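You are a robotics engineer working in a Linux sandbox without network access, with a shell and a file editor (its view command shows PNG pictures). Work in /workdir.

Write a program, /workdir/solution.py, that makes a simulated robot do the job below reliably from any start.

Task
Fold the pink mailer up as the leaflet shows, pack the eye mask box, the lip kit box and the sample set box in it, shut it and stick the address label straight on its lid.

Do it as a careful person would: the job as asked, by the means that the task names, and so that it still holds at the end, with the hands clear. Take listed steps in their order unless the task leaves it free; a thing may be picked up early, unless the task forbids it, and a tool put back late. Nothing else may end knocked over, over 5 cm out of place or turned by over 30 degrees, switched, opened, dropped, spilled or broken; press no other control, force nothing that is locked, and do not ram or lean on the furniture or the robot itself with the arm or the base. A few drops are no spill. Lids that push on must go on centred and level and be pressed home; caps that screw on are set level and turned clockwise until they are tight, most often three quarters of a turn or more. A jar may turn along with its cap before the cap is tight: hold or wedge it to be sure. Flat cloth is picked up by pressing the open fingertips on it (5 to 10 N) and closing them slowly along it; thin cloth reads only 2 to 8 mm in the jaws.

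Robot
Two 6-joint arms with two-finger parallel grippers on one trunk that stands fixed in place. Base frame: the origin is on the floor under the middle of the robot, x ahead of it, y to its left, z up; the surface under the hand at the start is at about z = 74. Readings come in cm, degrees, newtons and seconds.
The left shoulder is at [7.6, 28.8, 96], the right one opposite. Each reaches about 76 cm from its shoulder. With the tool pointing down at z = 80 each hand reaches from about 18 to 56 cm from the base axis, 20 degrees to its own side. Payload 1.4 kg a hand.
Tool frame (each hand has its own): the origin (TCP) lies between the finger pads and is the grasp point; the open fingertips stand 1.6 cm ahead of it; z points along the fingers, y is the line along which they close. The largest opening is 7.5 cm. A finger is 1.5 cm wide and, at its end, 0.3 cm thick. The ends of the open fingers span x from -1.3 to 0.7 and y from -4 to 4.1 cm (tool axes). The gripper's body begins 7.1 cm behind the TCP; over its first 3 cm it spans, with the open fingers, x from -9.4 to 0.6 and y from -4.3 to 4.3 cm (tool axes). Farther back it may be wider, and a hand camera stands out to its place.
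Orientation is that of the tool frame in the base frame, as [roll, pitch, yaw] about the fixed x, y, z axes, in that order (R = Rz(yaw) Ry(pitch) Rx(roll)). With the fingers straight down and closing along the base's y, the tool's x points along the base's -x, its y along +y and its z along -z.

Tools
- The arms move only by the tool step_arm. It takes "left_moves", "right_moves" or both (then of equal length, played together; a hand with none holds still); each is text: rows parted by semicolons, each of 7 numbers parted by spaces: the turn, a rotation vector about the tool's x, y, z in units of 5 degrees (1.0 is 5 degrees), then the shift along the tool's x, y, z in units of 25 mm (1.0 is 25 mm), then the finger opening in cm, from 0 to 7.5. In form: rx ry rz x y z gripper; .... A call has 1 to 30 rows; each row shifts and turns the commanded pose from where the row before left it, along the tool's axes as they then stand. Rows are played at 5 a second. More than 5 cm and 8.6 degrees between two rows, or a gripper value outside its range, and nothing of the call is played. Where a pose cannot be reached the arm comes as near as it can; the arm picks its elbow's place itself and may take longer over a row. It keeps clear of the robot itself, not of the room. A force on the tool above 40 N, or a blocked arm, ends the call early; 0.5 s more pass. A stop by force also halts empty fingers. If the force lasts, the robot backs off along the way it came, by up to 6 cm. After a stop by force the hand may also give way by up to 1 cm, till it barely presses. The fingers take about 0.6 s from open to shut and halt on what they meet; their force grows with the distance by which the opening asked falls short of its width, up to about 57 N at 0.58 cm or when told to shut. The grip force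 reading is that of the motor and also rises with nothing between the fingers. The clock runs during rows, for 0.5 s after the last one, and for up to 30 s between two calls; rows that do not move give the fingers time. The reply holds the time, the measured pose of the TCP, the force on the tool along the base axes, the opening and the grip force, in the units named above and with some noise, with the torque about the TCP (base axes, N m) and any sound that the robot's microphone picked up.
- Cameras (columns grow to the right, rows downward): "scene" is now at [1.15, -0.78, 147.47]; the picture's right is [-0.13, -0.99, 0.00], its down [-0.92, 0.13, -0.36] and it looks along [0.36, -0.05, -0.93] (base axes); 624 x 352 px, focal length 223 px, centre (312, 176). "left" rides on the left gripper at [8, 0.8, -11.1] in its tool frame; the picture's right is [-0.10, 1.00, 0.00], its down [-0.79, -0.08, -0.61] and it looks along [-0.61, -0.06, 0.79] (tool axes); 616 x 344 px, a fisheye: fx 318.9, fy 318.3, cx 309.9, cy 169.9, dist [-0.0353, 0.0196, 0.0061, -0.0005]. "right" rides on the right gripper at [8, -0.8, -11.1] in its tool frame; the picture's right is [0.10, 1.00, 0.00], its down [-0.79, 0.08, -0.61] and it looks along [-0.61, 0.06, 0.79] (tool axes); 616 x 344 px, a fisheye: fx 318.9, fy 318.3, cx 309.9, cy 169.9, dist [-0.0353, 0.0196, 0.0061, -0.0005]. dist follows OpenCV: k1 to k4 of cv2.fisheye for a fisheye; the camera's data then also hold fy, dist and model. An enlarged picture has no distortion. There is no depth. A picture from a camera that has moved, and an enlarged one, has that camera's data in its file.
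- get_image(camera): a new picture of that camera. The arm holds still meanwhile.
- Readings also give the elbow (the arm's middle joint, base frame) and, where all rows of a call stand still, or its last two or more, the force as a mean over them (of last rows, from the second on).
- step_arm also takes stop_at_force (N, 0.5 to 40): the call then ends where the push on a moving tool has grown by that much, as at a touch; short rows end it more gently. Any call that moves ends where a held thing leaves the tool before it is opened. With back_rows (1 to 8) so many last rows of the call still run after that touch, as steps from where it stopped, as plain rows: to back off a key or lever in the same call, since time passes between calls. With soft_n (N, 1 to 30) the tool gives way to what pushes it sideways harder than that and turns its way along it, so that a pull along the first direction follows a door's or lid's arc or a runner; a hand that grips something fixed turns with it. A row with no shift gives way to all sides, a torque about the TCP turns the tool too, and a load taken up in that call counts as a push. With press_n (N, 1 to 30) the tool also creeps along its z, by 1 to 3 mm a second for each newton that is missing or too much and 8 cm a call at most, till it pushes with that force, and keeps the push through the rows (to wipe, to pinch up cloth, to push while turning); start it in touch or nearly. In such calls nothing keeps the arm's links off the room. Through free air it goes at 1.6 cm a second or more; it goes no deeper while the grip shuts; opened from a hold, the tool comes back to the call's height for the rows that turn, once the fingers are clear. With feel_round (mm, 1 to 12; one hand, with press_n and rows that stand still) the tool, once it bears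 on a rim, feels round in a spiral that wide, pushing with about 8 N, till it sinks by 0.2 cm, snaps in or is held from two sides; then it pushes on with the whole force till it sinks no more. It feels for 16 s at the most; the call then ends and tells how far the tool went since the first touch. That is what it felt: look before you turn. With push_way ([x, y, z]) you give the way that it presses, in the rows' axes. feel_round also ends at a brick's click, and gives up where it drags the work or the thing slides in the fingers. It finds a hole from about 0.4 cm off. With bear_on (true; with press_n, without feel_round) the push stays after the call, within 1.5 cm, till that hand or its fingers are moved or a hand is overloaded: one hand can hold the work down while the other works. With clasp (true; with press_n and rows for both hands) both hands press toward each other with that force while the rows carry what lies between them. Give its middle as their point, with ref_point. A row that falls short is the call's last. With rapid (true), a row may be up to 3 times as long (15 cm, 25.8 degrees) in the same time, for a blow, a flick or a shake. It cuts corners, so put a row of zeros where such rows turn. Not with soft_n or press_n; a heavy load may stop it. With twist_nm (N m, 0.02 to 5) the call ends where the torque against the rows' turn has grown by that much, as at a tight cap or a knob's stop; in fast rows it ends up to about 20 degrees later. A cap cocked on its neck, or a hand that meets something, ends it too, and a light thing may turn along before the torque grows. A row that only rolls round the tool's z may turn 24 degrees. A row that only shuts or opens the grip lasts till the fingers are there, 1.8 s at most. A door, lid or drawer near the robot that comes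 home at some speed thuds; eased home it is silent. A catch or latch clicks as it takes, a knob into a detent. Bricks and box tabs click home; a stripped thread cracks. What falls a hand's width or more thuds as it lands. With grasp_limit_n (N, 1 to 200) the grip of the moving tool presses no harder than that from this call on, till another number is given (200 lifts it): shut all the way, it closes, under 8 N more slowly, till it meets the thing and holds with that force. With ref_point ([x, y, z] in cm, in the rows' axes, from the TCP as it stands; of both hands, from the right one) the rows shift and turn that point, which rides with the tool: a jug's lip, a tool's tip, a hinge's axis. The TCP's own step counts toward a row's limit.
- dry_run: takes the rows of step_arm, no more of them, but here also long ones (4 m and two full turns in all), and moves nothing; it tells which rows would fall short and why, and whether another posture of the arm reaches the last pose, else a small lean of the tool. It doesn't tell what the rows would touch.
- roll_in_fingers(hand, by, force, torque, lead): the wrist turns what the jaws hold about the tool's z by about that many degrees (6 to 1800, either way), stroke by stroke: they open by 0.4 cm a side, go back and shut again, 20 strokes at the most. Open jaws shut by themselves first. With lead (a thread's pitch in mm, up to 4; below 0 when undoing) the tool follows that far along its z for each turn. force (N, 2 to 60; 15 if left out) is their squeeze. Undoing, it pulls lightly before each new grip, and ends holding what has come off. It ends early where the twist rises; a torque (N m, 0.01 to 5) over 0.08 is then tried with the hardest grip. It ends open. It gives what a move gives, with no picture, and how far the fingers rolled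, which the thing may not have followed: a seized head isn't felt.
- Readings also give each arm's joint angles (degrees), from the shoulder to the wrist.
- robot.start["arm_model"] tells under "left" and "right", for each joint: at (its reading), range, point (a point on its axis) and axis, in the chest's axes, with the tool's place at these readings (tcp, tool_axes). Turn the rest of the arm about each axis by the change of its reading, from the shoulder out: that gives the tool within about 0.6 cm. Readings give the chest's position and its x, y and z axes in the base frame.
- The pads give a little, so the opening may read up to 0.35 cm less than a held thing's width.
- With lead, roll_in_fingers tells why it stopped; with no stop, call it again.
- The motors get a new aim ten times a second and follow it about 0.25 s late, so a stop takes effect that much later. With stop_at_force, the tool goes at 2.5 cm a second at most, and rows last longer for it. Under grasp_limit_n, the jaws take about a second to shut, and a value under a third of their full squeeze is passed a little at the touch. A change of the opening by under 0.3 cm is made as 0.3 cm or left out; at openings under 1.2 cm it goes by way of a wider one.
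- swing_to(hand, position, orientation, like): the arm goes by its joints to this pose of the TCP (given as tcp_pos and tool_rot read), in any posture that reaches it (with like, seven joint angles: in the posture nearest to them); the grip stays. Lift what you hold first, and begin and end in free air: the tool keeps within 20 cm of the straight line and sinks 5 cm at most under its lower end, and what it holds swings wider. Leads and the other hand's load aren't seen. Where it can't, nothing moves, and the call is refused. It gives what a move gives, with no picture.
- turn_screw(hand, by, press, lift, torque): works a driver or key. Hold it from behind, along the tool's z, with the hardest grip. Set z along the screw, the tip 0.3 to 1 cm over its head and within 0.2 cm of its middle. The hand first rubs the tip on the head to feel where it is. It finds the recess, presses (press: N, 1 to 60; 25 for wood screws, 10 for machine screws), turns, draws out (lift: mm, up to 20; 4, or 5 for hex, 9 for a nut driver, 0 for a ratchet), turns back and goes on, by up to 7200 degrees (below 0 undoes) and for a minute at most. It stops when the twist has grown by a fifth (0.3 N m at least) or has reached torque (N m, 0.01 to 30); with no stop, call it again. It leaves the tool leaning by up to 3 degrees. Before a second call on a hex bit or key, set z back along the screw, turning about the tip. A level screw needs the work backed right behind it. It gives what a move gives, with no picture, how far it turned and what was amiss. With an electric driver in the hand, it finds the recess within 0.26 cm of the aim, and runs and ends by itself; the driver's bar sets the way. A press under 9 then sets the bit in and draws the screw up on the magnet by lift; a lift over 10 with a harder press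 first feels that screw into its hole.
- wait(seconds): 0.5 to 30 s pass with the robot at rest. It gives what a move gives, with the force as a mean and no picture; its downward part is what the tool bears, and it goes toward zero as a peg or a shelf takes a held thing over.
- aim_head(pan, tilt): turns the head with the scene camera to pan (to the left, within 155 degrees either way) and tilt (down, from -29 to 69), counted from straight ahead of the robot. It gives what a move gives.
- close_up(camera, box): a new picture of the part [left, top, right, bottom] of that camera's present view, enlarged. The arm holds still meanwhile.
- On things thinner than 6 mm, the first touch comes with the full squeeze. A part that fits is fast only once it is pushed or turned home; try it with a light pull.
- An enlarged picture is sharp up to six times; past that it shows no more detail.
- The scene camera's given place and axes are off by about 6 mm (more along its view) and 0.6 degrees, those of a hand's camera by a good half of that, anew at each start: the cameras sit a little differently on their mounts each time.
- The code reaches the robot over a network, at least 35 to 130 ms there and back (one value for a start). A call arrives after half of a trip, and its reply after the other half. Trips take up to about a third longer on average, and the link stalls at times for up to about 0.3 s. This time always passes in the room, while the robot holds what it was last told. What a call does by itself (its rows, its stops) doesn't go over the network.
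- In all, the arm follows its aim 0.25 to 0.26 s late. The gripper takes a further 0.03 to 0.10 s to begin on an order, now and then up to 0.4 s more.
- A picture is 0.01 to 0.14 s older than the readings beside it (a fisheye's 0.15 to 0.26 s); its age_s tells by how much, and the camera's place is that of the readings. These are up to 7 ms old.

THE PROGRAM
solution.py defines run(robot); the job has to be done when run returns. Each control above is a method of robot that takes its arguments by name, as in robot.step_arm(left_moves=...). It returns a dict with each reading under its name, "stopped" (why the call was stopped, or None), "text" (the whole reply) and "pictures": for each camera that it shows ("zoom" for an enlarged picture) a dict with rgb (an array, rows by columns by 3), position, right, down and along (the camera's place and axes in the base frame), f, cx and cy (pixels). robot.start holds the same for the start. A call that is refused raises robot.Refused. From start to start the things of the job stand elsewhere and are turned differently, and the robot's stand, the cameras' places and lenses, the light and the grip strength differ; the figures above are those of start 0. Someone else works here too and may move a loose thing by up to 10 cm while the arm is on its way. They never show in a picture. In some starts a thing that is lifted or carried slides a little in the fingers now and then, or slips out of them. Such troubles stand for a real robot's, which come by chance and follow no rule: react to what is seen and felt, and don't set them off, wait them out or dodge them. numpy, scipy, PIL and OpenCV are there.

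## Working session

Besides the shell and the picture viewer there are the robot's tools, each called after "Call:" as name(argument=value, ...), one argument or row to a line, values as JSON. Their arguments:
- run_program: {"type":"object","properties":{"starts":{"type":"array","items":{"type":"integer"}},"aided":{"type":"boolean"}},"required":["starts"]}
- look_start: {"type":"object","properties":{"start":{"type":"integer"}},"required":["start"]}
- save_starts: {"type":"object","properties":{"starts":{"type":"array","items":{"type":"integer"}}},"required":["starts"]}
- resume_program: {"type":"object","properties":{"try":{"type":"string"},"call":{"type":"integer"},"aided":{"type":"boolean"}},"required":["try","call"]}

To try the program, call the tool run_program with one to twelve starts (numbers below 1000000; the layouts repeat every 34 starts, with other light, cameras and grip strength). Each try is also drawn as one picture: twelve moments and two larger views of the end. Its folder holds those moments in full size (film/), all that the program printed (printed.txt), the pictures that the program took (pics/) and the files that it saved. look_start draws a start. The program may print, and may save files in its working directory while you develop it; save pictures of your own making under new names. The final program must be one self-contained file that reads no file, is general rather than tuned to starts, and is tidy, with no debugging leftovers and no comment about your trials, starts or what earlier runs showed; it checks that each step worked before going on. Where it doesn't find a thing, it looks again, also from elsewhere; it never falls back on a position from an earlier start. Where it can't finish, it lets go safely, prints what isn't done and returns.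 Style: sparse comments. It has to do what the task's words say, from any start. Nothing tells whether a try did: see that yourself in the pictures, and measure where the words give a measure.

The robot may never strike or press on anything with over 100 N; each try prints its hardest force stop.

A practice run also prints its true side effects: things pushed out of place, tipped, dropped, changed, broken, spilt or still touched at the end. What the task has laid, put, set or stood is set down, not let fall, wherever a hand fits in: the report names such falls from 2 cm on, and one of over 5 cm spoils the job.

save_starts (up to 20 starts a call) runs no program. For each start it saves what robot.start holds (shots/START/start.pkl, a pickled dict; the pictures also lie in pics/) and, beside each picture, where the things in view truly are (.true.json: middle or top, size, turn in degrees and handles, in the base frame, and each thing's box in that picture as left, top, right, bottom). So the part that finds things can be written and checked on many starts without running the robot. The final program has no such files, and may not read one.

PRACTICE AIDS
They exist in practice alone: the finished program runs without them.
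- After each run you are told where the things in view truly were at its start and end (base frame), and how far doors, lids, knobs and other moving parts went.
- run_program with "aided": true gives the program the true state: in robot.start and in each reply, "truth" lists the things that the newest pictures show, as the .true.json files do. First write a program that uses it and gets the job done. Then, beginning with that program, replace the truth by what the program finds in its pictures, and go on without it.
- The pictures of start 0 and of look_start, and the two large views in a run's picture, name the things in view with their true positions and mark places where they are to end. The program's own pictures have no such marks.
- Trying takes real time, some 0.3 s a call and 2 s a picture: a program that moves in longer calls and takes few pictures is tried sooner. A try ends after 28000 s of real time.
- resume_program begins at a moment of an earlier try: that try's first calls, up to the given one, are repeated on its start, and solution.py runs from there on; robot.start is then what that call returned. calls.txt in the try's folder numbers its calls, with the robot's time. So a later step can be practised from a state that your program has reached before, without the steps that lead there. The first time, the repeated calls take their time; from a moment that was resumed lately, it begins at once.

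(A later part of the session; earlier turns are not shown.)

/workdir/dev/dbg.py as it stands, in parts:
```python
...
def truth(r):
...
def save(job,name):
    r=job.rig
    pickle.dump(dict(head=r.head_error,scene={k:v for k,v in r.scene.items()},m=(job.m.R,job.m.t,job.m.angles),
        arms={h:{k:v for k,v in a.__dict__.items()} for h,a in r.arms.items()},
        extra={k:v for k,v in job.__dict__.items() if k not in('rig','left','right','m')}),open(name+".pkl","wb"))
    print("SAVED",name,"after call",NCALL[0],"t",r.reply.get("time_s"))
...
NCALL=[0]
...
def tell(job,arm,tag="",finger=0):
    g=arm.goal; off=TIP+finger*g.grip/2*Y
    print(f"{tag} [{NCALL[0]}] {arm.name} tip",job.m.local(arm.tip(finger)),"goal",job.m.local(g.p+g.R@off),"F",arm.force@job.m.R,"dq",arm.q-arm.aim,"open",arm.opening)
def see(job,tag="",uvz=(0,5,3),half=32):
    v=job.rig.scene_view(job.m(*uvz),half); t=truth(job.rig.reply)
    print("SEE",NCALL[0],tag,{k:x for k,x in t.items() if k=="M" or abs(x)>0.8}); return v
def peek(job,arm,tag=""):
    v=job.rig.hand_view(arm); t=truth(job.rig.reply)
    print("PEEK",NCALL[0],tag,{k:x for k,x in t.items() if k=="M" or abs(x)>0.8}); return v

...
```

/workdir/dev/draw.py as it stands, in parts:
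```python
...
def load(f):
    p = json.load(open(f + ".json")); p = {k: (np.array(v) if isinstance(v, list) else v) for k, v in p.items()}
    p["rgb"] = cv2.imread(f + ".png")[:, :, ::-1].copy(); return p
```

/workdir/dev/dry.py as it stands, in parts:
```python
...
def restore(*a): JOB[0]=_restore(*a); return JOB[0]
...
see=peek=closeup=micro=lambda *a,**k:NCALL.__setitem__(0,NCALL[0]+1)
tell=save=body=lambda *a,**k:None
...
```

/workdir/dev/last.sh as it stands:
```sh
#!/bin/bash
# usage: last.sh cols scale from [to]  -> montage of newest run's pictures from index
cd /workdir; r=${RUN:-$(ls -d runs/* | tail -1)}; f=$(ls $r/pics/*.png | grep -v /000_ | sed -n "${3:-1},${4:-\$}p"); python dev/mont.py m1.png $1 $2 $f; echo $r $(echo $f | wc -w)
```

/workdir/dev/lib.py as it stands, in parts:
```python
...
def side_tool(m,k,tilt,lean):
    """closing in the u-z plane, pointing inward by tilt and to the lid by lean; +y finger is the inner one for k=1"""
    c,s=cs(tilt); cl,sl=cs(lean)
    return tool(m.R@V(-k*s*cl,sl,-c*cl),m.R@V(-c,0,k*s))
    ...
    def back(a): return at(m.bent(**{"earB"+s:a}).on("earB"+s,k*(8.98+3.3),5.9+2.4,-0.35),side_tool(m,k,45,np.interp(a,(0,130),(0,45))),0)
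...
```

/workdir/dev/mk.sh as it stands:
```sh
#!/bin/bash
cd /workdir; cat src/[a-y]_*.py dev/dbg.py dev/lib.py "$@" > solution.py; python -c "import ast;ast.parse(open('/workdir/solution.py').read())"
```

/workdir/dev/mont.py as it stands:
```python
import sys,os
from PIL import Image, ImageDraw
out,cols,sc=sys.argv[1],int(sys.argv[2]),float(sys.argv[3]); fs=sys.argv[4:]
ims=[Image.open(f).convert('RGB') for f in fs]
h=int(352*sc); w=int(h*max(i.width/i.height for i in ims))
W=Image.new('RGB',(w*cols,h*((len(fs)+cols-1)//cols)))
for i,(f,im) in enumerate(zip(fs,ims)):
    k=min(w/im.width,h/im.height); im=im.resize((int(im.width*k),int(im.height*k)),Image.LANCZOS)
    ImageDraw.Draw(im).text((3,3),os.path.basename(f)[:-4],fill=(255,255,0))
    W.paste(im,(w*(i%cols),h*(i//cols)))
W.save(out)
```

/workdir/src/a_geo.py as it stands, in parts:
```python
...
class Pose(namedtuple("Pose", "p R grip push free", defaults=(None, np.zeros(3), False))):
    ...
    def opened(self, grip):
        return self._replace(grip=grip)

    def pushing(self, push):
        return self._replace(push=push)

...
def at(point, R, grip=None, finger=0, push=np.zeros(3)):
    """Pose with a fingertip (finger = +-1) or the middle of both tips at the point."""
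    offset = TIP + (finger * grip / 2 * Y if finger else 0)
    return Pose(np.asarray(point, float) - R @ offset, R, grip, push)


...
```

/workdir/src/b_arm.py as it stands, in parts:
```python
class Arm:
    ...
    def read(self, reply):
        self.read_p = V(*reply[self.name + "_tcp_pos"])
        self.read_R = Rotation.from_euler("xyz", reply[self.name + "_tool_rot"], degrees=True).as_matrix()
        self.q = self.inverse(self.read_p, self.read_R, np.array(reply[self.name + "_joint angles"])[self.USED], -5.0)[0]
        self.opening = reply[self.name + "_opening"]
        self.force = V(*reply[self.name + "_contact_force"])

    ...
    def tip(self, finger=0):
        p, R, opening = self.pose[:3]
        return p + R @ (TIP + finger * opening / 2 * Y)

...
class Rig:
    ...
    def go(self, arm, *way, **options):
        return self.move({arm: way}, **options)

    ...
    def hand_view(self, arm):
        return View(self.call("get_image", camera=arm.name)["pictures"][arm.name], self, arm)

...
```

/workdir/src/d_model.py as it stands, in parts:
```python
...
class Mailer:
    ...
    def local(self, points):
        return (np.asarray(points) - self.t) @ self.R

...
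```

```bash
cd /workdir && cut -c1-260 runs/060_start4/printed.txt | head -40; dev/last.sh 3 0.8 6
```

```text
SEE 106  {'M': ([39.1, -13.8, 74.2], -86.0, 0), 'earFR': 90.8, 'earBR': 90.7, 'topR': 0.9, 'front': 87.6, 'back': 89.4, 'wingR': -9.9, 'lid': -1.0, 'earFL': 1.2}
   FIT [ 38.33 -14.18  74.  ] -86.5 tilt 0 {'front': (89, 2.0), 'back': (89, 0.5), 'lid': (-1, 0.7)} 0.64 165
SEE 109  {'M': ([39.7, -13.6, 74.1], -90.0, 0), 'earBL': 163.4, 'earFR': 87.8, 'earBR': 88.3, 'topR': 0.9, 'back': 89.3, 'earFL': 1.2, 'front~': 87}
SEE 113  {'M': ([39.7, -13.6, 74.1], -90.0, 0), 'earFR': 87.5, 'earBR': 88.0, 'topR': 0.9, 'front': 87.5, 'back': 89.4, 'wingR': -9.9}
 [114] left tip [-6.21 -4.61  3.85] goal [-5.41 -5.31  4.58] F [-0.    3.31 -0.9 ] dq [-0.63  0.66 -0.07  0.54  1.65 -0.31] open 0.0
SEE 115  {'M': ([38.9, -14.1, 74.1], -85.0, 0), 'earFL': 154.4, 'earFR': 93.0, 'earBR': 92.5, 'topR': 0.9, 'earBL': 89.5, 'front': 87.5, 'back': 89.5}
SEE 118  {'M': ([38.9, -14.1, 74.1], -85.0, 0), 'earFR': 93.0, 'earBR': 92.5, 'front': 87.5, 'back': 89.5, 'wingR': -9.9, 'wingL': -1.4}
   FIT [ 38.16 -14.5   74.  ] -84.5 tilt 0 {'front': (89, 2.0), 'back': (89, 0.5), 'lid': (-1, 0.9), 'earBL': (90, 8.0), 'earFL': (90, 8.0)} 0.58 103
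SAVED leftears after call 118 t None
SEE 122  {'M': ([39.1, -14.8, 74.1], -86.0, 0), 'innerL': 10.1, 'earBR': 92.5, 'earFR': 93.0, 'topL': 10.9, 'outerL': 13.1, 'front': 87.1, 'back': 89.2}
   FIT [ 38.27 -15.14  74.  ] -86.5 tilt 0 {'front': (89, 2.0), 'back': (89, 0.2), 'outerL': (12, 1.3), 'innerL': (11, 2.3)} 0.6 150
SAVED under after call 122 t None
5 [123] left tip [-6.49 -0.22  9.3 ] goal [-6.5  -0.3   8.79] F [-3.46 -2.59  4.8 ] dq [-0.14 -0.5   0.23 -0.44 -0.27  0.44] open 7.03
PEEK 124  {'M': ([39.1, -14.7, 74.1], -86.0, 0), 'topL': 39.3, 'earBR': 92.4, 'earFR': 92.8, 'outerL': 90.4, 'innerL': 13.2, 'earFL': 90.0, 'earBL': 90.1, 'wingL': -1.4, 'back~': 88, 'front~': 88}
7 [125] left tip [-6.55 -0.02  7.43] goal [-6.9  -0.3   5.99] F [-1.79  0.21  2.5 ] dq [-0.17 -0.78  0.   -1.96 -0.79  0.35] open 6.11
PEEK 126  {'M': ([39.1, -14.7, 74.1], -86.0, 0), 'topL': 74.0, 'outerL': 89.1, 'earBR': 92.4, 'earFR': 92.9, 'earFL': 89.4, 'earBL': 89.6, 'innerL': 11.2, 'wingL': -1.4, 'back~': 88, 'front~': 88}
press [127] left tip [-6.91  0.01  6.23] goal [-6.9  -0.31  5.99] F [1.33 2.02 5.  ] dq [-0.16 -0.    0.01 -0.66  0.36  0.17] open 6.11
PEEK 128  {'M': ([39.1, -14.7, 74.1], -86.0, 0), 'outerL': 86.3, 'topL': 94.4, 'earFL': 89.1, 'earBR': 92.4, 'earFR': 92.8, 'earBL': 89.5, 'innerL': 12.9, 'wingL': -1.4, 'front~': 87, 'back~': 88}
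press [129] left tip [-7.27 -0.24  5.27] goal [-6.9  -0.31  5.99] F [ 3.87  2.47 10.1 ] dq [-0.12  0.58  0.36  0.05  0.92 -0.02] open 6.07
PEEK 130  {'M': ([39.1, -14.7, 74.1], -86.0, 0), 'outerL': 86.9, 'topL': 90.4, 'earFL': 89.2, 'earBR': 92.3, 'earFR': 92.7, 'earBL': 89.3, 'innerL': 31.1, 'front': 87.1, 'back~': 88}
SAVED pressed after call 130 t None
(6.9, 5.1, 4.0, 45, 22) [131] left tip [-7.03 -0.23  4.83] goal [-6.91 -0.31  5.09] F [1.36 0.82 5.  ] dq [-0.06  0.44  0.38 -1.12  0.19  0.27] open 3.89
PEEK 132  {'M': ([39.1, -14.7, 74.1], -86.0, 0), 'outerL': 88.5, 'topL': 98.5, 'innerL': 36.9, 'earFL': 89.4, 'earBR': 92.2, 'earFR': 92.6, 'earBL': 89.4, 'wingL': -1.5, 'front~': 87, 'back~': 89}
   NOTE 133 stopped in row 4 (left hand): the held thing left the tool; the commanded pose is now the measured one
(7.2, 4.3, 2.8, 30, 24) [134] left tip [-7.48 -0.14  4.22] goal [-7.21 -0.31  4.28] F [2.   1.48 4.2 ] dq [-0.16 -0.06 -0.15  0.57  0.47 -0.7 ] open 2.81
PEEK 135  {'M': ([39.1, -14.5, 74.2], -86.0, 0), 'outerL': 88.9, 'topL': 98.2, 'innerL': 52.7, 'earFL': 89.4, 'earFR': 92.6, 'earBR': 92.1, 'earBL': 89.5, 'wingL': -1.5, 'front~': 88, 'back~': 90}
(7.75, 3.6, 1.9, 15, 25) [136] left tip [-7.83 -0.46  3.58] goal [-7.76 -0.31  3.58] F [-3.47 -1.09  7.  ] dq [ 0.06 -0.19  0.29  0.07 -0.02 -0.13] open 1.98
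PEEK 137  {'M': ([39.1, -14.5, 74.2], -86.0, 0), 'outerL': 89.1, 'topL': 98.4, 'innerL': 62.6, 'earFL': 89.4, 'earFR': 92.6, 'earBR': 92.1, 'earBL': 89.5, 'wingL': -1.5, 'front~': 88, 'back~': 90}
(8.2, 3.2, 1.1, 0, 25) [138] left tip [-7.59 -0.36  3.47] goal [-8.21 -0.31  3.19] F [-6.71 -1.69  3.11] dq [-0.35 -0.48  0.16 -0.11 -1.35  0.85] open 1.91
PEEK 139  {'M': ([39.1, -14.6, 74.2], -86.0, 0), 'innerL': 63.4, 'topL': 97.8, 'outerL': 89.1, 'earFL': 89.4, 'earFR': 92.9, 'earBR': 92.5, 'earBL': 89.5, 'front': 87.1, 'back~': 89}
(8.5, 3.2, 0.6, 0, 25) [140] left tip [-7.6  -0.33  3.5 ] goal [-8.51 -0.31  3.19] F [-3.86 -0.96  3.7 ] dq [-0.35 -0.39 -0.09  0.05 -1.35  0.86] open 1.88
PEEK 141  {'M': ([39.2, -14.6, 74.2], -86.0, 0), 'innerL': 64.2, 'topL': 97.2, 'outerL': 89.1, 'earFL': 89.4, 'earFR': 93.0, 'earBR': 92.5, 'earBL': 89.5, 'front': 87.1, 'back~': 90}
SAVED shut after call 141 t None
PEEK 143 open {'M': ([39.2, -14.6, 74.1], -86.0, 0), 'innerL': 52.7, 'topL': 95.6, 'outerL': 88.7, 'earFL': 89.4, 'earBR': 92.3, 'earFR': 92.7, 'earBL': 89.4, 'front': 87.1, 'back~': 89}
runs/060_start4 12
```

View /workdir/m1.png

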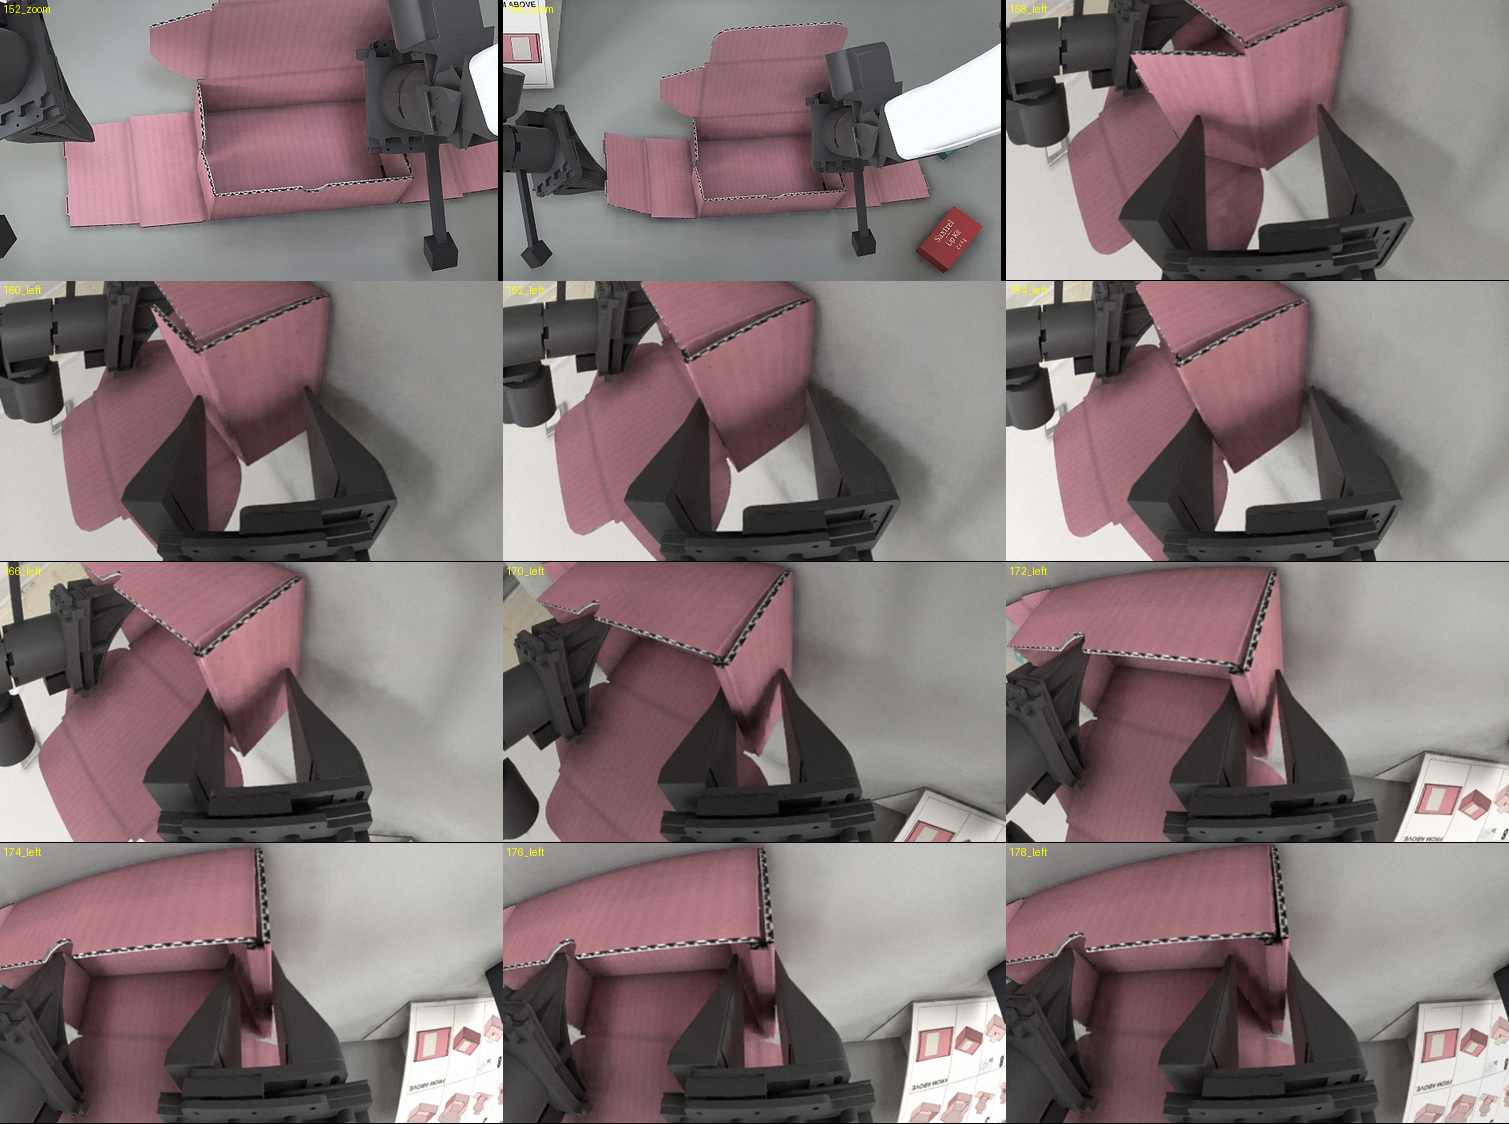

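```bash
cd /workdir
python - <<'E'
s=open('dev/dbg.py').read()
s=s.replace('''"dq",arm.q-arm.aim,"open",arm.opening)''','''"open",arm.opening,"grip",job.rig.reply.get(arm.name+"_gripper_force"))''')
s=s.replace('''def peek(job,arm,tag=""):
    v=job.rig.hand_view(arm); t=truth(job.rig.reply)
    print("PEEK",NCALL[0],tag,{k:x for k,x in t.items() if k=="M" or abs(x)>0.8}); return v''','''def brief(t): return " ".join(f"{k}={x}" for k,x in sorted(t.items()) if k=="M" or abs(x)>2).replace(", ",",")
def peek(job,arm,tag=""):
    v=job.rig.hand_view(arm); t=truth(job.rig.reply)
    print("PEEK",NCALL[0],tag,brief(t)); return v''')
s=s.replace('''print("SEE",NCALL[0],tag,{k:x for k,x in t.items() if k=="M" or abs(x)>0.8}); return v''','''print("SEE",NCALL[0],tag,brief(t)); return v''')
open('dev/dbg.py','w').write(s)
E
cat > dev/e.py <<'E'
def run(robot):
    job=restore(robot,"/workdir/runs/060_start4/shut.pkl"); NCALL[0]=141; rig=job.rig; m=job.m
    L,Rt=job.left,job.right
    tell(job,L)
    C=L.pose; rig.go(L,C.opened(1.5),*[C.opened(4)]*3)
    def P(u,z,g,t,l=25): return at(m(-u,-0.3,z),side_tool(m,-1,t,l),g,-1)
    rig.go(L,P(5.0,3.2,5.2,0),P(4.8,1.6,5.4,0),speed=1.5); tell(job,L,"low",-1); peek(job,L)
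    for u,g in ((6.5,3.3),(7.2,2.4),(7.9,1.6),(8.6,0)):
        C=P(u,1.6,g,0); rig.go(L,C,C,C,C); tell(job,L,g,-1); peek(job,L)
    save(job,"low")
    C=L.pose; rig.go(L,C.opened(0.6),*[C.opened(4)]*4); peek(job,L,"open")
E
dev/mk.sh dev/e.py && python dev/dry.py
```

```text
dry ok 154
```

Call:
resume_program(
  try="060_start4",
  call=141,
  aided=true,
)

```text
start 4: the program ran to its end; ended at 423 s after 14 calls; force stops 0; side effects: parcel right front ear is still touched; parcel right back ear is still touched; picture: runs/061_start4/film.png
truly, at the start (base frame, cm): pink mailer middle [36.6, -5.0, 74.1], turned -91.0 degrees; eye mask box middle [46.0, -43.1, 74.8], turned -52.0 degrees; pink mailer inside top [37.0, -5.0, 74.3], turned -91.0 degrees; lip kit box middle [29.1, -38.5, 74.8], turned -45.0 degrees; sample set box middle [51.3, -26.4, 74.8], turned 76.0 degrees; address label middle [39.3, 32.5, 81.5], turned -111.0 degrees; pink mailer right inner wall middle [36.3, -24.4, 74.1], turned to 0.0 degrees (shut 90.0, open 0.0); label feeder middle [42.6, 31.2, 77.7], turned -111.0 degrees; pink mailer right wall top middle [36.4, -21.0, 74.1], turned to 0.0 degrees (shut 90.0, open 0.0); pink mailer right front ear middle [27.5, -16.5, 74.1], turned to -0.0 degrees (shut 90.0, open 0.0); pink mailer right outer wall middle [36.4, -17.5, 74.1], turned to -0.0 degrees (shut 90.0, open 0.0); pink mailer right back ear middle [45.4, -16.8, 74.1], turned to 0.0 degrees (shut 90.0, open 0.0); pink mailer front wall middle [27.6, -4.9, 74.1], turned to 0.0 degrees (shut 90.0, open 0.0); pink mailer left inner wall middle [37.0, 14.4, 74.1], turned to 0.0 degrees (shut 90.0, open 0.0); mailer leaflet middle [63.4, 36.2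, 87.3], turned -90.0 degrees; pink mailer left wall top middle [36.9, 11.0, 74.1], turned to 0.0 degrees (shut 90.0, open 0.0)
truly, at the end (base frame, cm): pink mailer middle [39.2, -14.8, 74.1], turned -87.0 degrees; eye mask box middle [46.0, -43.1, 74.8], turned -52.0 degrees; pink mailer inside top [39.6, -14.8, 74.3], turned -87.0 degrees; lip kit box middle [29.1, -38.5, 74.8], turned -45.0 degrees; sample set box middle [51.3, -26.4, 74.8], turned 76.0 degrees; address label middle [39.3, 32.5, 81.5], turned -111.0 degrees; pink mailer left outer wall middle [38.7, -5.5, 77.3], turned to 89.9 degrees (shut 90.0, open 0.0); pink mailer left inner wall middle [38.7, -6.2, 77.6], turned to 109.2 degrees (shut 90.0, open 0.0); pink mailer left front ear middle [35.3, -6.0, 77.3], turned to 89.6 degrees (shut 90.0, open 0.0); pink mailer right back ear middle [43.1, -23.4, 77.2], turned to 92.2 degrees (shut 90.0, open 0.0); pink mailer right front ear middle [36.3, -23.8, 77.3], turned to 92.6 degrees (shut 90.0, open 0.0); pink mailer left wall top middle [38.7, -5.8, 80.6], turned to 69.5 degrees (shut 90.0, open 0.0); pink mailer right outer wall middle [40.0, -27.3, 74.2], turned to 0.6 degrees (shut 90.0, open 0.0); pink mailer right wall top middle [40.2, -30.7, 74.2], turned to 0.8 degrees (shut 90.0, open 0.0); pink mailer front wall middle [33.2, -15.1, 77.3], turned to 86.9 degrees (shut 90.0, open 0.0); pink mailer back wall middle [45.2, -14.4, 77.3], turned to 89.1 degrees (shut 90.0, open 0.0)
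truly, parts that move: pink mailer right inner wall turns from 90 (shut) to 0 (open) degrees: 0 at the start, 0 to 0.7 on the way, 0.7 at the end; pink mailer right wall top turns from 90 (shut) to 0 (open) degrees: 0 at the start, 0 to 0.9 on the way, 0.8 at the end; pink mailer right front ear turns from 90 (shut) to 0 (open) degrees: -0 at the start, -0 to 93.8 on the way, 92.6 at the end; pink mailer right outer wall turns from 90 (shut) to 0 (open) degrees: -0 at the start, -0 to 0.8 on the way, 0.6 at the end; pink mailer right back ear turns from 90 (shut) to 0 (open) degrees: 0 at the start, 0 to 93.2 on the way, 92.2 at the end; pink mailer front wall turns from 90 (shut) to 0 (open) degrees: 0 at the start, 0 to 87.9 on the way, 86.9 at the end; pink mailer left inner wall turns from 90 (shut) to 0 (open) degrees: 0 at the start, -0.1 to 110 on the way, 109.2 at the end; pink mailer left wall top turns from 90 (shut) to 0 (open) degrees: 0 at the start, -0.1 to 98.6 on the way, 69.5 at the end
 [141] left tip [-8.54 -0.34  3.47] goal [-8.81 -0.31  3.19] F [-3.86 -0.96  3.7 ] open 1.88 grip 49.4
low [143] left tip [-4.42 -0.2   2.  ] goal [-4.81 -0.31  1.59] F [ 0.03 -1.2   0.9 ] open 5.28 grip 0.2
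PEEK 144  M=([39.2,-14.6,74.1],-86.0,0) back~=89 earBL=89.3 earBR=92.3 earFL=89.2 earFR=92.6 front=87.1 innerL=52.2 outerL=87.0 topL=83.2
3.3 [145] left tip [-6.56 -0.09  1.33] goal [-6.51 -0.31  1.59] F [ 2.43  0.35 -0.3 ] open 3.27 grip 0.6
PEEK 146  M=([39.2,-14.6,74.1],-86.0,0) back~=89 earBL=89.5 earBR=92.3 earFL=89.4 earFR=92.7 front=87.0 innerL=64.0 outerL=89.0 topL=95.3
   NOTE 147 stopped in row 4 (left hand): the held thing left the tool; the commanded pose is now the measured one
2.4 [148] left tip [-7.09 -0.31  1.57] goal [-7.21 -0.31  1.59] F [-0.77  0.55 -1.5 ] open 2.38 grip 0.8
PEEK 149  M=([39.2,-14.7,74.1],-86.0,0) back~=89 earBL=89.5 earBR=92.3 earFL=89.4 earFR=92.7 front=87.0 innerL=86.8 outerL=88.9 topL=79.2
1.6 [150] left tip [-7.93 -0.08  1.58] goal [-7.91 -0.31  1.59] F [1.06 0.94 0.7 ] open 1.68 grip 0.4
PEEK 151  M=([39.2,-14.7,74.1],-87.0,0) back~=90 earBL=89.5 earBR=92.3 earFL=89.5 earFR=92.7 front=87.0 innerL=101.8 outerL=89.4 topL=71.9
0 [152] left tip [-8.41 -0.23  1.56] goal [-8.61 -0.31  1.59] F [-1.35 -0.72  0.  ] open 0.86 grip 49.9
PEEK 153  M=([39.2,-14.8,74.2],-87.0,0) back~=91 earBL=89.8 earBR=92.3 earFL=89.8 earFR=92.6 front=86.9 innerL=110.0 outerL=90.2 topL=70.1
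SAVED low after call 153 t None
PEEK 155 open M=([39.2,-14.8,74.1],-87.0,0) back~=90 earBL=89.6 earBR=92.2 earFL=89.6 earFR=92.6 front=86.9 innerL=109.2 outerL=89.9 topL=69.5
```

```bash
cd /workdir
cat > dev/e.py <<'E'
def run(robot):
    job=restore(robot,"/workdir/runs/061_start4/low.pkl"); NCALL[0]=153; rig=job.rig; m=job.m
    L,Rt=job.left,job.right
    c=m.local(L.tip()); print(c)
    C=L.pose; rig.go(L,C.opened(0.6),*[C.opened(3)]*3,C.opened(3).back(8))
    def P(z,l=20): return at(m(c[0]+0.1,-0.3,z),side_tool(m,-1,0,l),0)
    rig.go(L,P(8.5),P(8.5),P(7.0),speed=1.5); tell(job,L,"above"); peek(job,L)
    for F in (3,6,10,15,22):
        C=P(6.6).pushing(-F*Z); rig.go(L,C,C); tell(job,L,F); peek(job,L)
    rig.go(L,P(9)); peek(job,L); see(job,uvz=(-4,0,3),half=16); save(job,"seated")
E
dev/mk.sh dev/e.py && python dev/dry.py
```

```text
[-8.84 -0.23  1.56]
  HIT call 155 left tuck -0.0 step 4 / 5 sphere 9
  HIT call 157 left tuck -0.0 step 1 / 2 sphere 9
  HIT call 159 left tuck -0.0 step 0 / 2 sphere 9
  HIT call 161 left tuck -0.0 step 1 / 3 sphere 9
  HIT call 163 left tuck -0.0 step 1 / 3 sphere 9
  HIT call 165 left tuck -0.0 step 1 / 3 sphere 9
  HIT call 167 left tuck -0.0 step 0 / 7 sphere 9
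dry ok 169
```

```bash
cd /workdir && sed -i 's/def P(z,l=20)/def P(z,l=24)/' dev/e.py && dev/mk.sh dev/e.py && python dev/dry.py
```

```text
[-8.84 -0.23  1.56]
dry ok 169
```

Call:
resume_program(
  try="061_start4",
  call=153,
  aided=true,
)

```text
start 4: the program ran to its end; ended at 433 s after 16 calls; force stops 0; side effects: parcel right front ear is still touched; parcel right back ear is still touched; picture: runs/062_start4/film.png
truly, at the start (base frame, cm): pink mailer middle [36.6, -5.0, 74.1], turned -91.0 degrees; eye mask box middle [46.0, -43.1, 74.8], turned -52.0 degrees; pink mailer inside top [37.0, -5.0, 74.3], turned -91.0 degrees; lip kit box middle [29.1, -38.5, 74.8], turned -45.0 degrees; sample set box middle [51.3, -26.4, 74.8], turned 76.0 degrees; address label middle [39.3, 32.5, 81.5], turned -111.0 degrees; pink mailer right inner wall middle [36.3, -24.4, 74.1], turned to 0.0 degrees (shut 90.0, open 0.0); label feeder middle [42.6, 31.2, 77.7], turned -111.0 degrees; pink mailer right wall top middle [36.4, -21.0, 74.1], turned to 0.0 degrees (shut 90.0, open 0.0); pink mailer right front ear middle [27.5, -16.5, 74.1], turned to -0.0 degrees (shut 90.0, open 0.0); pink mailer right outer wall middle [36.4, -17.5, 74.1], turned to -0.0 degrees (shut 90.0, open 0.0); pink mailer right back ear middle [45.4, -16.8, 74.1], turned to 0.0 degrees (shut 90.0, open 0.0); pink mailer front wall middle [27.6, -4.9, 74.1], turned to 0.0 degrees (shut 90.0, open 0.0); pink mailer left inner wall middle [37.0, 14.4, 74.1], turned to 0.0 degrees (shut 90.0, open 0.0); mailer leaflet middle [63.4, 36.2, 87.3], turned -90.0 degrees; pink mailer left wall top middle [36.9, 11.0, 74.1], turned to 0.0 degrees (shut 90.0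, open 0.0)
truly, at the end (base frame, cm): pink mailer middle [39.2, -14.7, 74.1], turned -87.0 degrees; eye mask box middle [46.0, -43.1, 74.8], turned -52.0 degrees; pink mailer inside top [39.6, -14.7, 74.3], turned -87.0 degrees; lip kit box middle [29.1, -38.5, 74.8], turned -45.0 degrees; sample set box middle [51.3, -26.4, 74.8], turned 76.0 degrees; address label middle [39.3, 32.5, 81.5], turned -111.0 degrees; pink mailer left wall top middle [38.7, -5.7, 80.6], turned to 69.5 degrees (shut 90.0, open 0.0); pink mailer right back ear middle [43.1, -23.4, 77.2], turned to 92.1 degrees (shut 90.0, open 0.0); pink mailer right front ear middle [36.3, -23.8, 77.3], turned to 92.5 degrees (shut 90.0, open 0.0); pink mailer right outer wall middle [40.0, -27.2, 74.2], turned to 0.6 degrees (shut 90.0, open 0.0); pink mailer left inner wall middle [38.7, -6.1, 77.6], turned to 108.9 degrees (shut 90.0, open 0.0); pink mailer left outer wall middle [38.7, -5.4, 77.3], turned to 89.9 degrees (shut 90.0, open 0.0); pink mailer left front ear middle [35.3, -5.9, 77.3], turned to 89.6 degrees (shut 90.0, open 0.0); pink mailer right wall top middle [40.2, -30.7, 74.2], turned to 0.8 degrees (shut 90.0, open 0.0); pink mailer left lid wing middle [44.8, -3.8, 86.3], turned to -1.5 degrees (shut 90.0, open 0.0); pink mailer front wall middle [33.2, -15.1, 77.3], turned to 86.9 degrees (shut 90.0, open 0.0)
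truly, parts that move: pink mailer right inner wall turns from 90 (shut) to 0 (open) degrees: 0 at the start, 0 to 0 on the way, 0 at the end; pink mailer right wall top turns from 90 (shut) to 0 (open) degrees: 0 at the start, 0 to 0.8 on the way, 0.8 at the end; pink mailer right front ear turns from 90 (shut) to 0 (open) degrees: -0 at the start, -0 to 93 on the way, 92.5 at the end; pink mailer right outer wall turns from 90 (shut) to 0 (open) degrees: -0 at the start, -0 to 0.6 on the way, 0.6 at the end; pink mailer right back ear turns from 90 (shut) to 0 (open) degrees: 0 at the start, 0 to 92.5 on the way, 92.1 at the end; pink mailer front wall turns from 90 (shut) to 0 (open) degrees: 0 at the start, 0 to 87.1 on the way, 86.9 at the end; pink mailer left inner wall turns from 90 (shut) to 0 (open) degrees: 0 at the start, 0 to 110 on the way, 108.9 at the end; pink mailer left wall top turns from 90 (shut) to 0 (open) degrees: 0 at the start, 0 to 97.2 on the way, 69.5 at the end
[-8.84 -0.23  1.56]
above [155] left tip [-8.64 -0.29  7.14] goal [-8.75 -0.31  6.99] F [0.11 0.19 0.4 ] open 0.0 grip 33.8
PEEK 156  M=([39.2,-14.8,74.2],-87.0,0) back~=89 earBR=92.2 earFL=89.6 earFR=92.6 front=86.9 innerL=109.1 outerL=89.9 topL=69.5
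3 [157] left tip [-8.6  -0.37  6.95] goal [-8.75 -0.31  6.59] F [ 0.45 -0.93  6.1 ] open 0.0 grip 34.1
PEEK 158  M=([39.2,-14.8,74.2],-87.0,0) back~=89 earBR=92.2 earFL=89.6 earFR=92.6 front=86.9 innerL=109.1 outerL=89.9 topL=69.4
6 [159] left tip [-8.56 -0.45  6.87] goal [-8.75 -0.31  6.59] F [ 1.37  1.02 10.1 ] open 0.0 grip 34.2
PEEK 160  M=([39.2,-14.8,74.2],-87.0,0) back~=89 earBR=92.2 earFL=89.6 earFR=92.6 front=86.9 innerL=109.1 outerL=89.9 topL=69.5
10 [161] left tip [-8.61 -0.52  6.79] goal [-8.75 -0.31  6.59] F [ 0.23  0.29 11.6 ] open 0.0 grip 33.9
PEEK 162  M=([39.2,-14.8,74.2],-87.0,0) back~=89 earBR=92.2 earFL=89.6 earFR=92.6 front=86.9 innerL=109.1 outerL=89.9 topL=69.5
15 [163] left tip [-8.7  -0.6   6.64] goal [-8.75 -0.31  6.59] F [ 0.72  0.06 16.3 ] open 0.0 grip 34.4
PEEK 164  M=([39.2,-14.8,74.2],-87.0,0) back~=89 earBR=92.2 earFL=89.6 earFR=92.6 front=86.9 innerL=109.0 outerL=89.9 topL=69.5
22 [165] left tip [-8.92 -0.86  6.36] goal [-8.75 -0.31  6.59] F [ 0.69  1.17 22.7 ] open 0.0 grip 34.5
PEEK 166  M=([39.2,-14.8,74.2],-87.0,0) back~=89 earBR=92.2 earFL=89.6 earFR=92.6 front=86.9 innerL=108.9 outerL=89.9 topL=69.6
PEEK 168  M=([39.2,-14.7,74.1],-87.0,0) back~=88 earBR=92.1 earFL=89.6 earFR=92.5 front=86.9 innerL=108.9 outerL=89.9 topL=69.5
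SEE 169  M=([39.2,-14.7,74.1],-87.0,0) back~=88 earBR=92.1 earFL=89.6 earFR=92.5 front=86.9 innerL=108.9 outerL=89.9 topL=69.5
SAVED seated after call 169 t None
```

```bash
cd /workdir && ls runs/062_start4/pics; python dev/mont.py m1.png 2 1.2 $(ls runs/062_start4/pics/*.png | tail -4)
```

```text
192_left.json
192_left.png
195_left.json
195_left.png
197_left.json
197_left.png
199_left.json
199_left.png
201_left.json
201_left.png
203_left.json
203_left.png
205_left.json
205_left.png
208_left.json
208_left.png
209_zoom.json
209_zoom.png
```

View /workdir/m1.png

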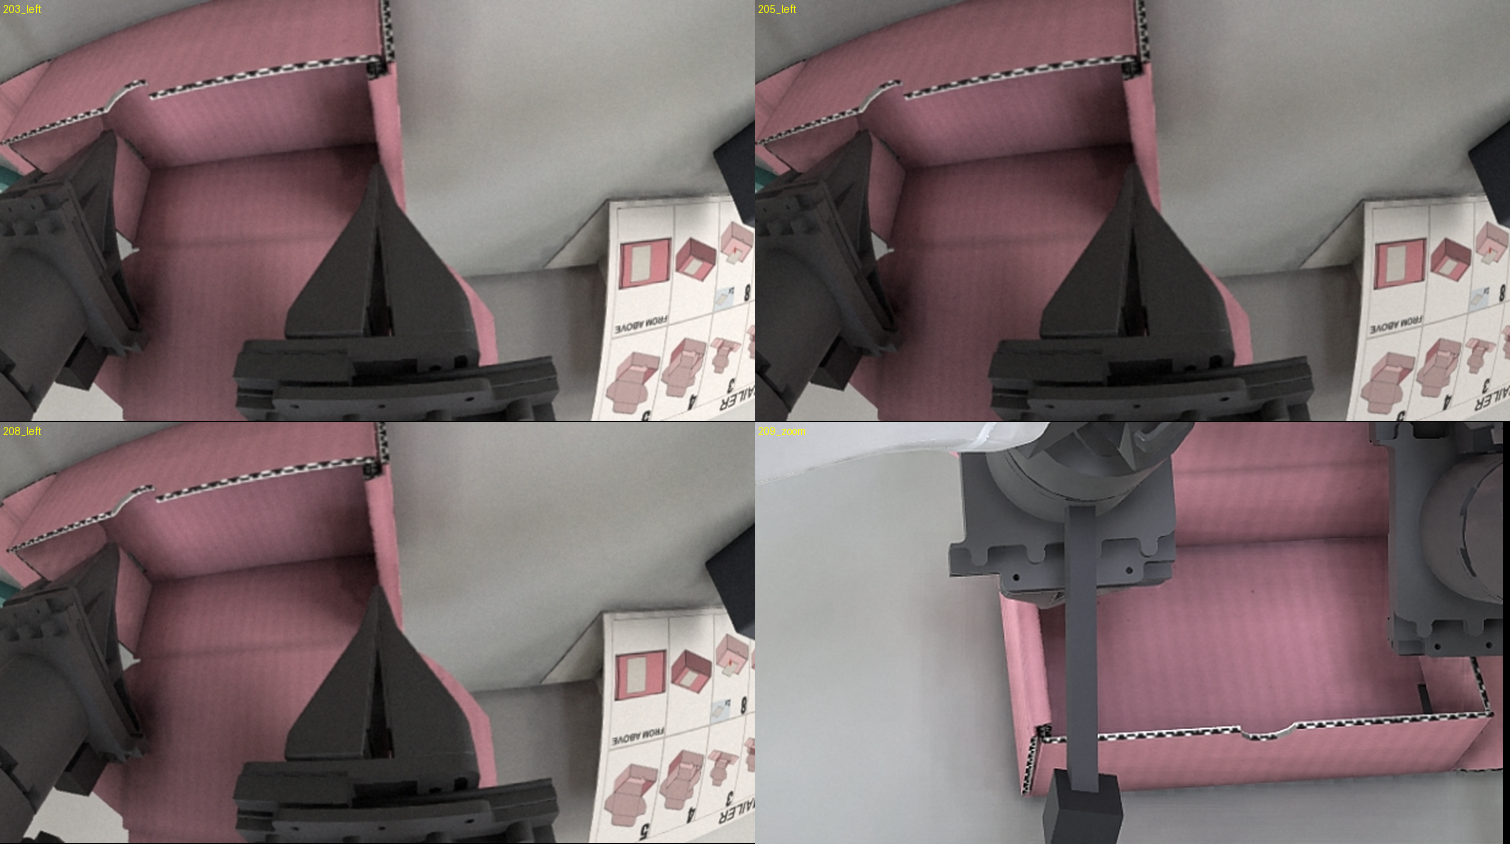

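```bash
cd /workdir && grep -ihE "sound|click|thud|heard|microph" runs/*/printed.txt runs/*/calls.txt | sort | uniq -c | head; tail -20 runs/061_start4/calls.txt | cut -c1-220; grep -h NOTE runs/*/printed.txt | sed 's/NOTE [0-9]*//; s/[0-9.]\+/N/g' | sort | uniq -c | sort -rn | head -20
```

```text
136 407.6 s step_arm
137 407.7 s get_image
138 409.1 s step_arm
139 409.2 s get_image
140 410.0 s step_arm
141 410.1 s get_image
142 411.8 s step_arm
143 413.0 s step_arm
144 413.1 s get_image
145 414.5 s step_arm
146 414.6 s get_image
147 416.3 s step_arm
148 417.1 s step_arm
149 417.2 s get_image
150 419.1 s step_arm
151 419.2 s get_image
152 420.6 s step_arm
153 420.8 s get_image
154 422.6 s step_arm
155 422.7 s get_image
     10     stops so far: N, the hardest at N N
      7     stops so far: N
      6     stopped in row N (left hand): the held thing left the tool; the commanded pose is now the measured one
      6     right hand out of reach, approached as far as the arm can: row N (row N: the arm would meet the robot's body; short by N cm and N degrees)
      4    right hand out of reach, approached as far as the arm can: row N (row N: the arm would meet the other arm; short by N cm and N degrees)
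      4     the left forearm leant on something, up to N N
      4     stopped in row N (right hand): the held thing left the tool; the commanded pose is now the measured one
      3     the right forearm leant on something, up to N N
      3     left hand out of reach, approached as far as the arm can: row N (row N: the arm would meet the other arm; short by N cm and N degrees)
      1    right hand out of reach, approached as far as the arm can: row N (row N: the arm would meet the robot's body; short by N cm and N degrees)
      1    left hand out of reach, approached as far as the arm can: row N (row N: the arm would meet the other arm; short by N cm and N degrees)
      1     stopped in row N (left hand): the force on the tool passed its limit at N N (the readings are from after the stop); the commanded pose is now the measured one
      1     stopped in row N (left hand): the arm was blocked; the commanded pose is now the measured one
      1     left hand out of reach, approached as far as the arm can: row N (row N: the arm would meet the robot's body; short by N cm and N degrees)
```

```bash
cd /workdir && python - <<'E'
import json,glob
f=sorted(glob.glob('shots/4/pics/*.true.json'))
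print(f)
for t in json.load(open(f[1] if 'scene' in f[1] else f[-1])).get('things',[]):
    print(t)
E
```

```text
['shots/4/pics/000_left.true.json', 'shots/4/pics/000_right.true.json', 'shots/4/pics/000_scene.true.json']
{'name': 'pink mailer', 'centre': [36.6, -5.0, 74.1], 'size': [18.6, 11.8, 0.3], 'yaw': -91.0, 'tilt': 0, 'foot_top_z': [74.0, 74.3], 'box': [287, 175, 346, 212]}
{'name': 'eye mask box', 'centre': [46.0, -43.1, 74.8], 'size': [9.2, 5.2, 1.6], 'yaw': -52.0, 'tilt': 0, 'foot_top_z': [74.0, 75.6], 'box': [403, 159, 423, 170]}
{'name': 'pink mailer inside', 'top': [37.0, -5.0, 74.3], 'size': [14.2, 9.1], 'yaw': -91.0}
{'name': 'lip kit box', 'centre': [29.1, -38.5, 74.8], 'size': [8.2, 4.2, 1.7], 'yaw': -45.0, 'tilt': 0, 'foot_top_z': [74.0, 75.7], 'box': [408, 188, 433, 215]}
{'name': 'sample set box', 'centre': [51.3, -26.4, 74.8], 'size': [7.0, 4.6, 1.7], 'yaw': 76.0, 'tilt': 0, 'foot_top_z': [74.0, 75.7], 'box': [358, 143, 379, 157]}
{'name': 'address label', 'centre': [39.3, 32.5, 81.5], 'size': [7.0, 9.5, 0.0], 'yaw': -111.0, 'tilt': 0, 'foot_top_z': [81.4, 81.6], 'box': [177, 173, 211, 205]}
{'name': 'pink mailer right inner wall', 'centre': [36.3, -24.4, 74.1], 'handles': [[36.3, -26.8, 74.1]], 'moves': 'turns', 'axis': [-1.0, 0.02, 0.0], 'pivot': [36.4, -21.3, 74.1], 'now': 0.0, 'shut_open': [90.0, 0.0], 'box': [361, 173, 385, 204]}
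{'name': 'label feeder', 'centre': [42.6, 31.2, 77.7], 'size': [12.0, 11.8, 7.5], 'yaw': -111.0, 'tilt': 0, 'foot_top_z': [74.0, 81.5], 'box': [176, 160, 231, 206]}
{'name': 'pink mailer right wall top', 'centre': [36.4, -21.0, 74.1], 'moves': 'turns', 'axis': [-1.0, 0.02, 0.0], 'pivot': [36.4, -20.7, 74.1], 'now': 0.0, 'shut_open': [90.0, 0.0], 'box': [359, 174, 367, 204]}
{'name': 'pink mailer right front ear', 'centre': [27.5, -16.5, 74.1], 'handles': [[27.9, -18.6, 74.1]], 'moves': 'turns', 'axis': [-1.0, 0.02, 0.0], 'pivot': [27.4, -13.9, 74.1], 'now': -0.0, 'shut_open': [90.0, 0.0], 'box': [346, 206, 365, 225]}
{'name': 'pink mailer right outer wall', 'centre': [36.4, -17.5, 74.1], 'moves': 'turns', 'axis': [-1.0, 0.02, 0.0], 'pivot': [36.5, -14.4, 74.1], 'now': -0.0, 'shut_open': [90.0, 0.0], 'box': [341, 173, 366, 207]}
{'name': 'pink mailer right back ear', 'centre': [45.4, -16.8, 74.1], 'handles': [[44.9, -18.9, 74.1]], 'moves': 'turns', 'axis': [-1.0, 0.02, 0.0], 'pivot': [45.6, -14.2, 74.1], 'now': 0.0, 'shut_open': [90.0, 0.0], 'box': [337, 160, 355, 175]}
{'name': 'pink mailer front wall', 'centre': [27.6, -4.9, 74.1], 'moves': 'turns', 'axis': [0.02, 1.0, 0.0], 'pivot': [30.7, -4.9, 74.1], 'now': 0.0, 'shut_open': [90.0, 0.0], 'box': [290, 207, 348, 231]}
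{'name': 'pink mailer left inner wall', 'centre': [37.0, 14.4, 74.1], 'handles': [[37.0, 16.7, 74.1]], 'moves': 'turns', 'axis': [1.0, -0.02, 0.0], 'pivot': [36.9, 11.3, 74.1], 'now': 0.0, 'shut_open': [90.0, 0.0], 'box': [248, 183, 268, 215]}
{'name': 'mailer leaflet', 'centre': [63.4, 36.2, 87.3], 'size': [42.0, 19.3, 26.5], 'yaw': -90.0, 'tilt': 0, 'foot_top_z': [74.0, 100.5], 'box': [93, 68, 256, 167]}
{'name': 'pink mailer left wall top', 'centre': [36.9, 11.0, 74.1], 'moves': 'turns', 'axis': [1.0, -0.02, 0.0], 'pivot': [36.9, 10.6, 74.1], 'now': 0.0, 'shut_open': [90.0, 0.0], 'box': [267, 183, 270, 214]}
```

```bash
cd /workdir && cat > dev/e.py <<'E'
def run(robot):
    print(list(robot.start))
    r=robot.step_arm(left_moves=";".join(["0 0 0 0 0 0 0"]*6))
    print(list(r)); print(r["text"])
    r=robot.get_image(camera="left"); print(brief(truth(r)))
    r=robot.step_arm(left_moves=";".join(["0 0 0 0 0 0.1 0"]*3+["0 0 0 0 0 0 0"]*3))
    print(r["text"])
    r=robot.get_image(camera="left"); print(brief(truth(r)))
    r=robot.close_up(camera="right",box=[200,0,420,130]); print(brief(truth(r)))
    r=robot.get_image(camera="right"); print(brief(truth(r)))
E
dev/mk.sh dev/e.py
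```

```text
(no output)
```

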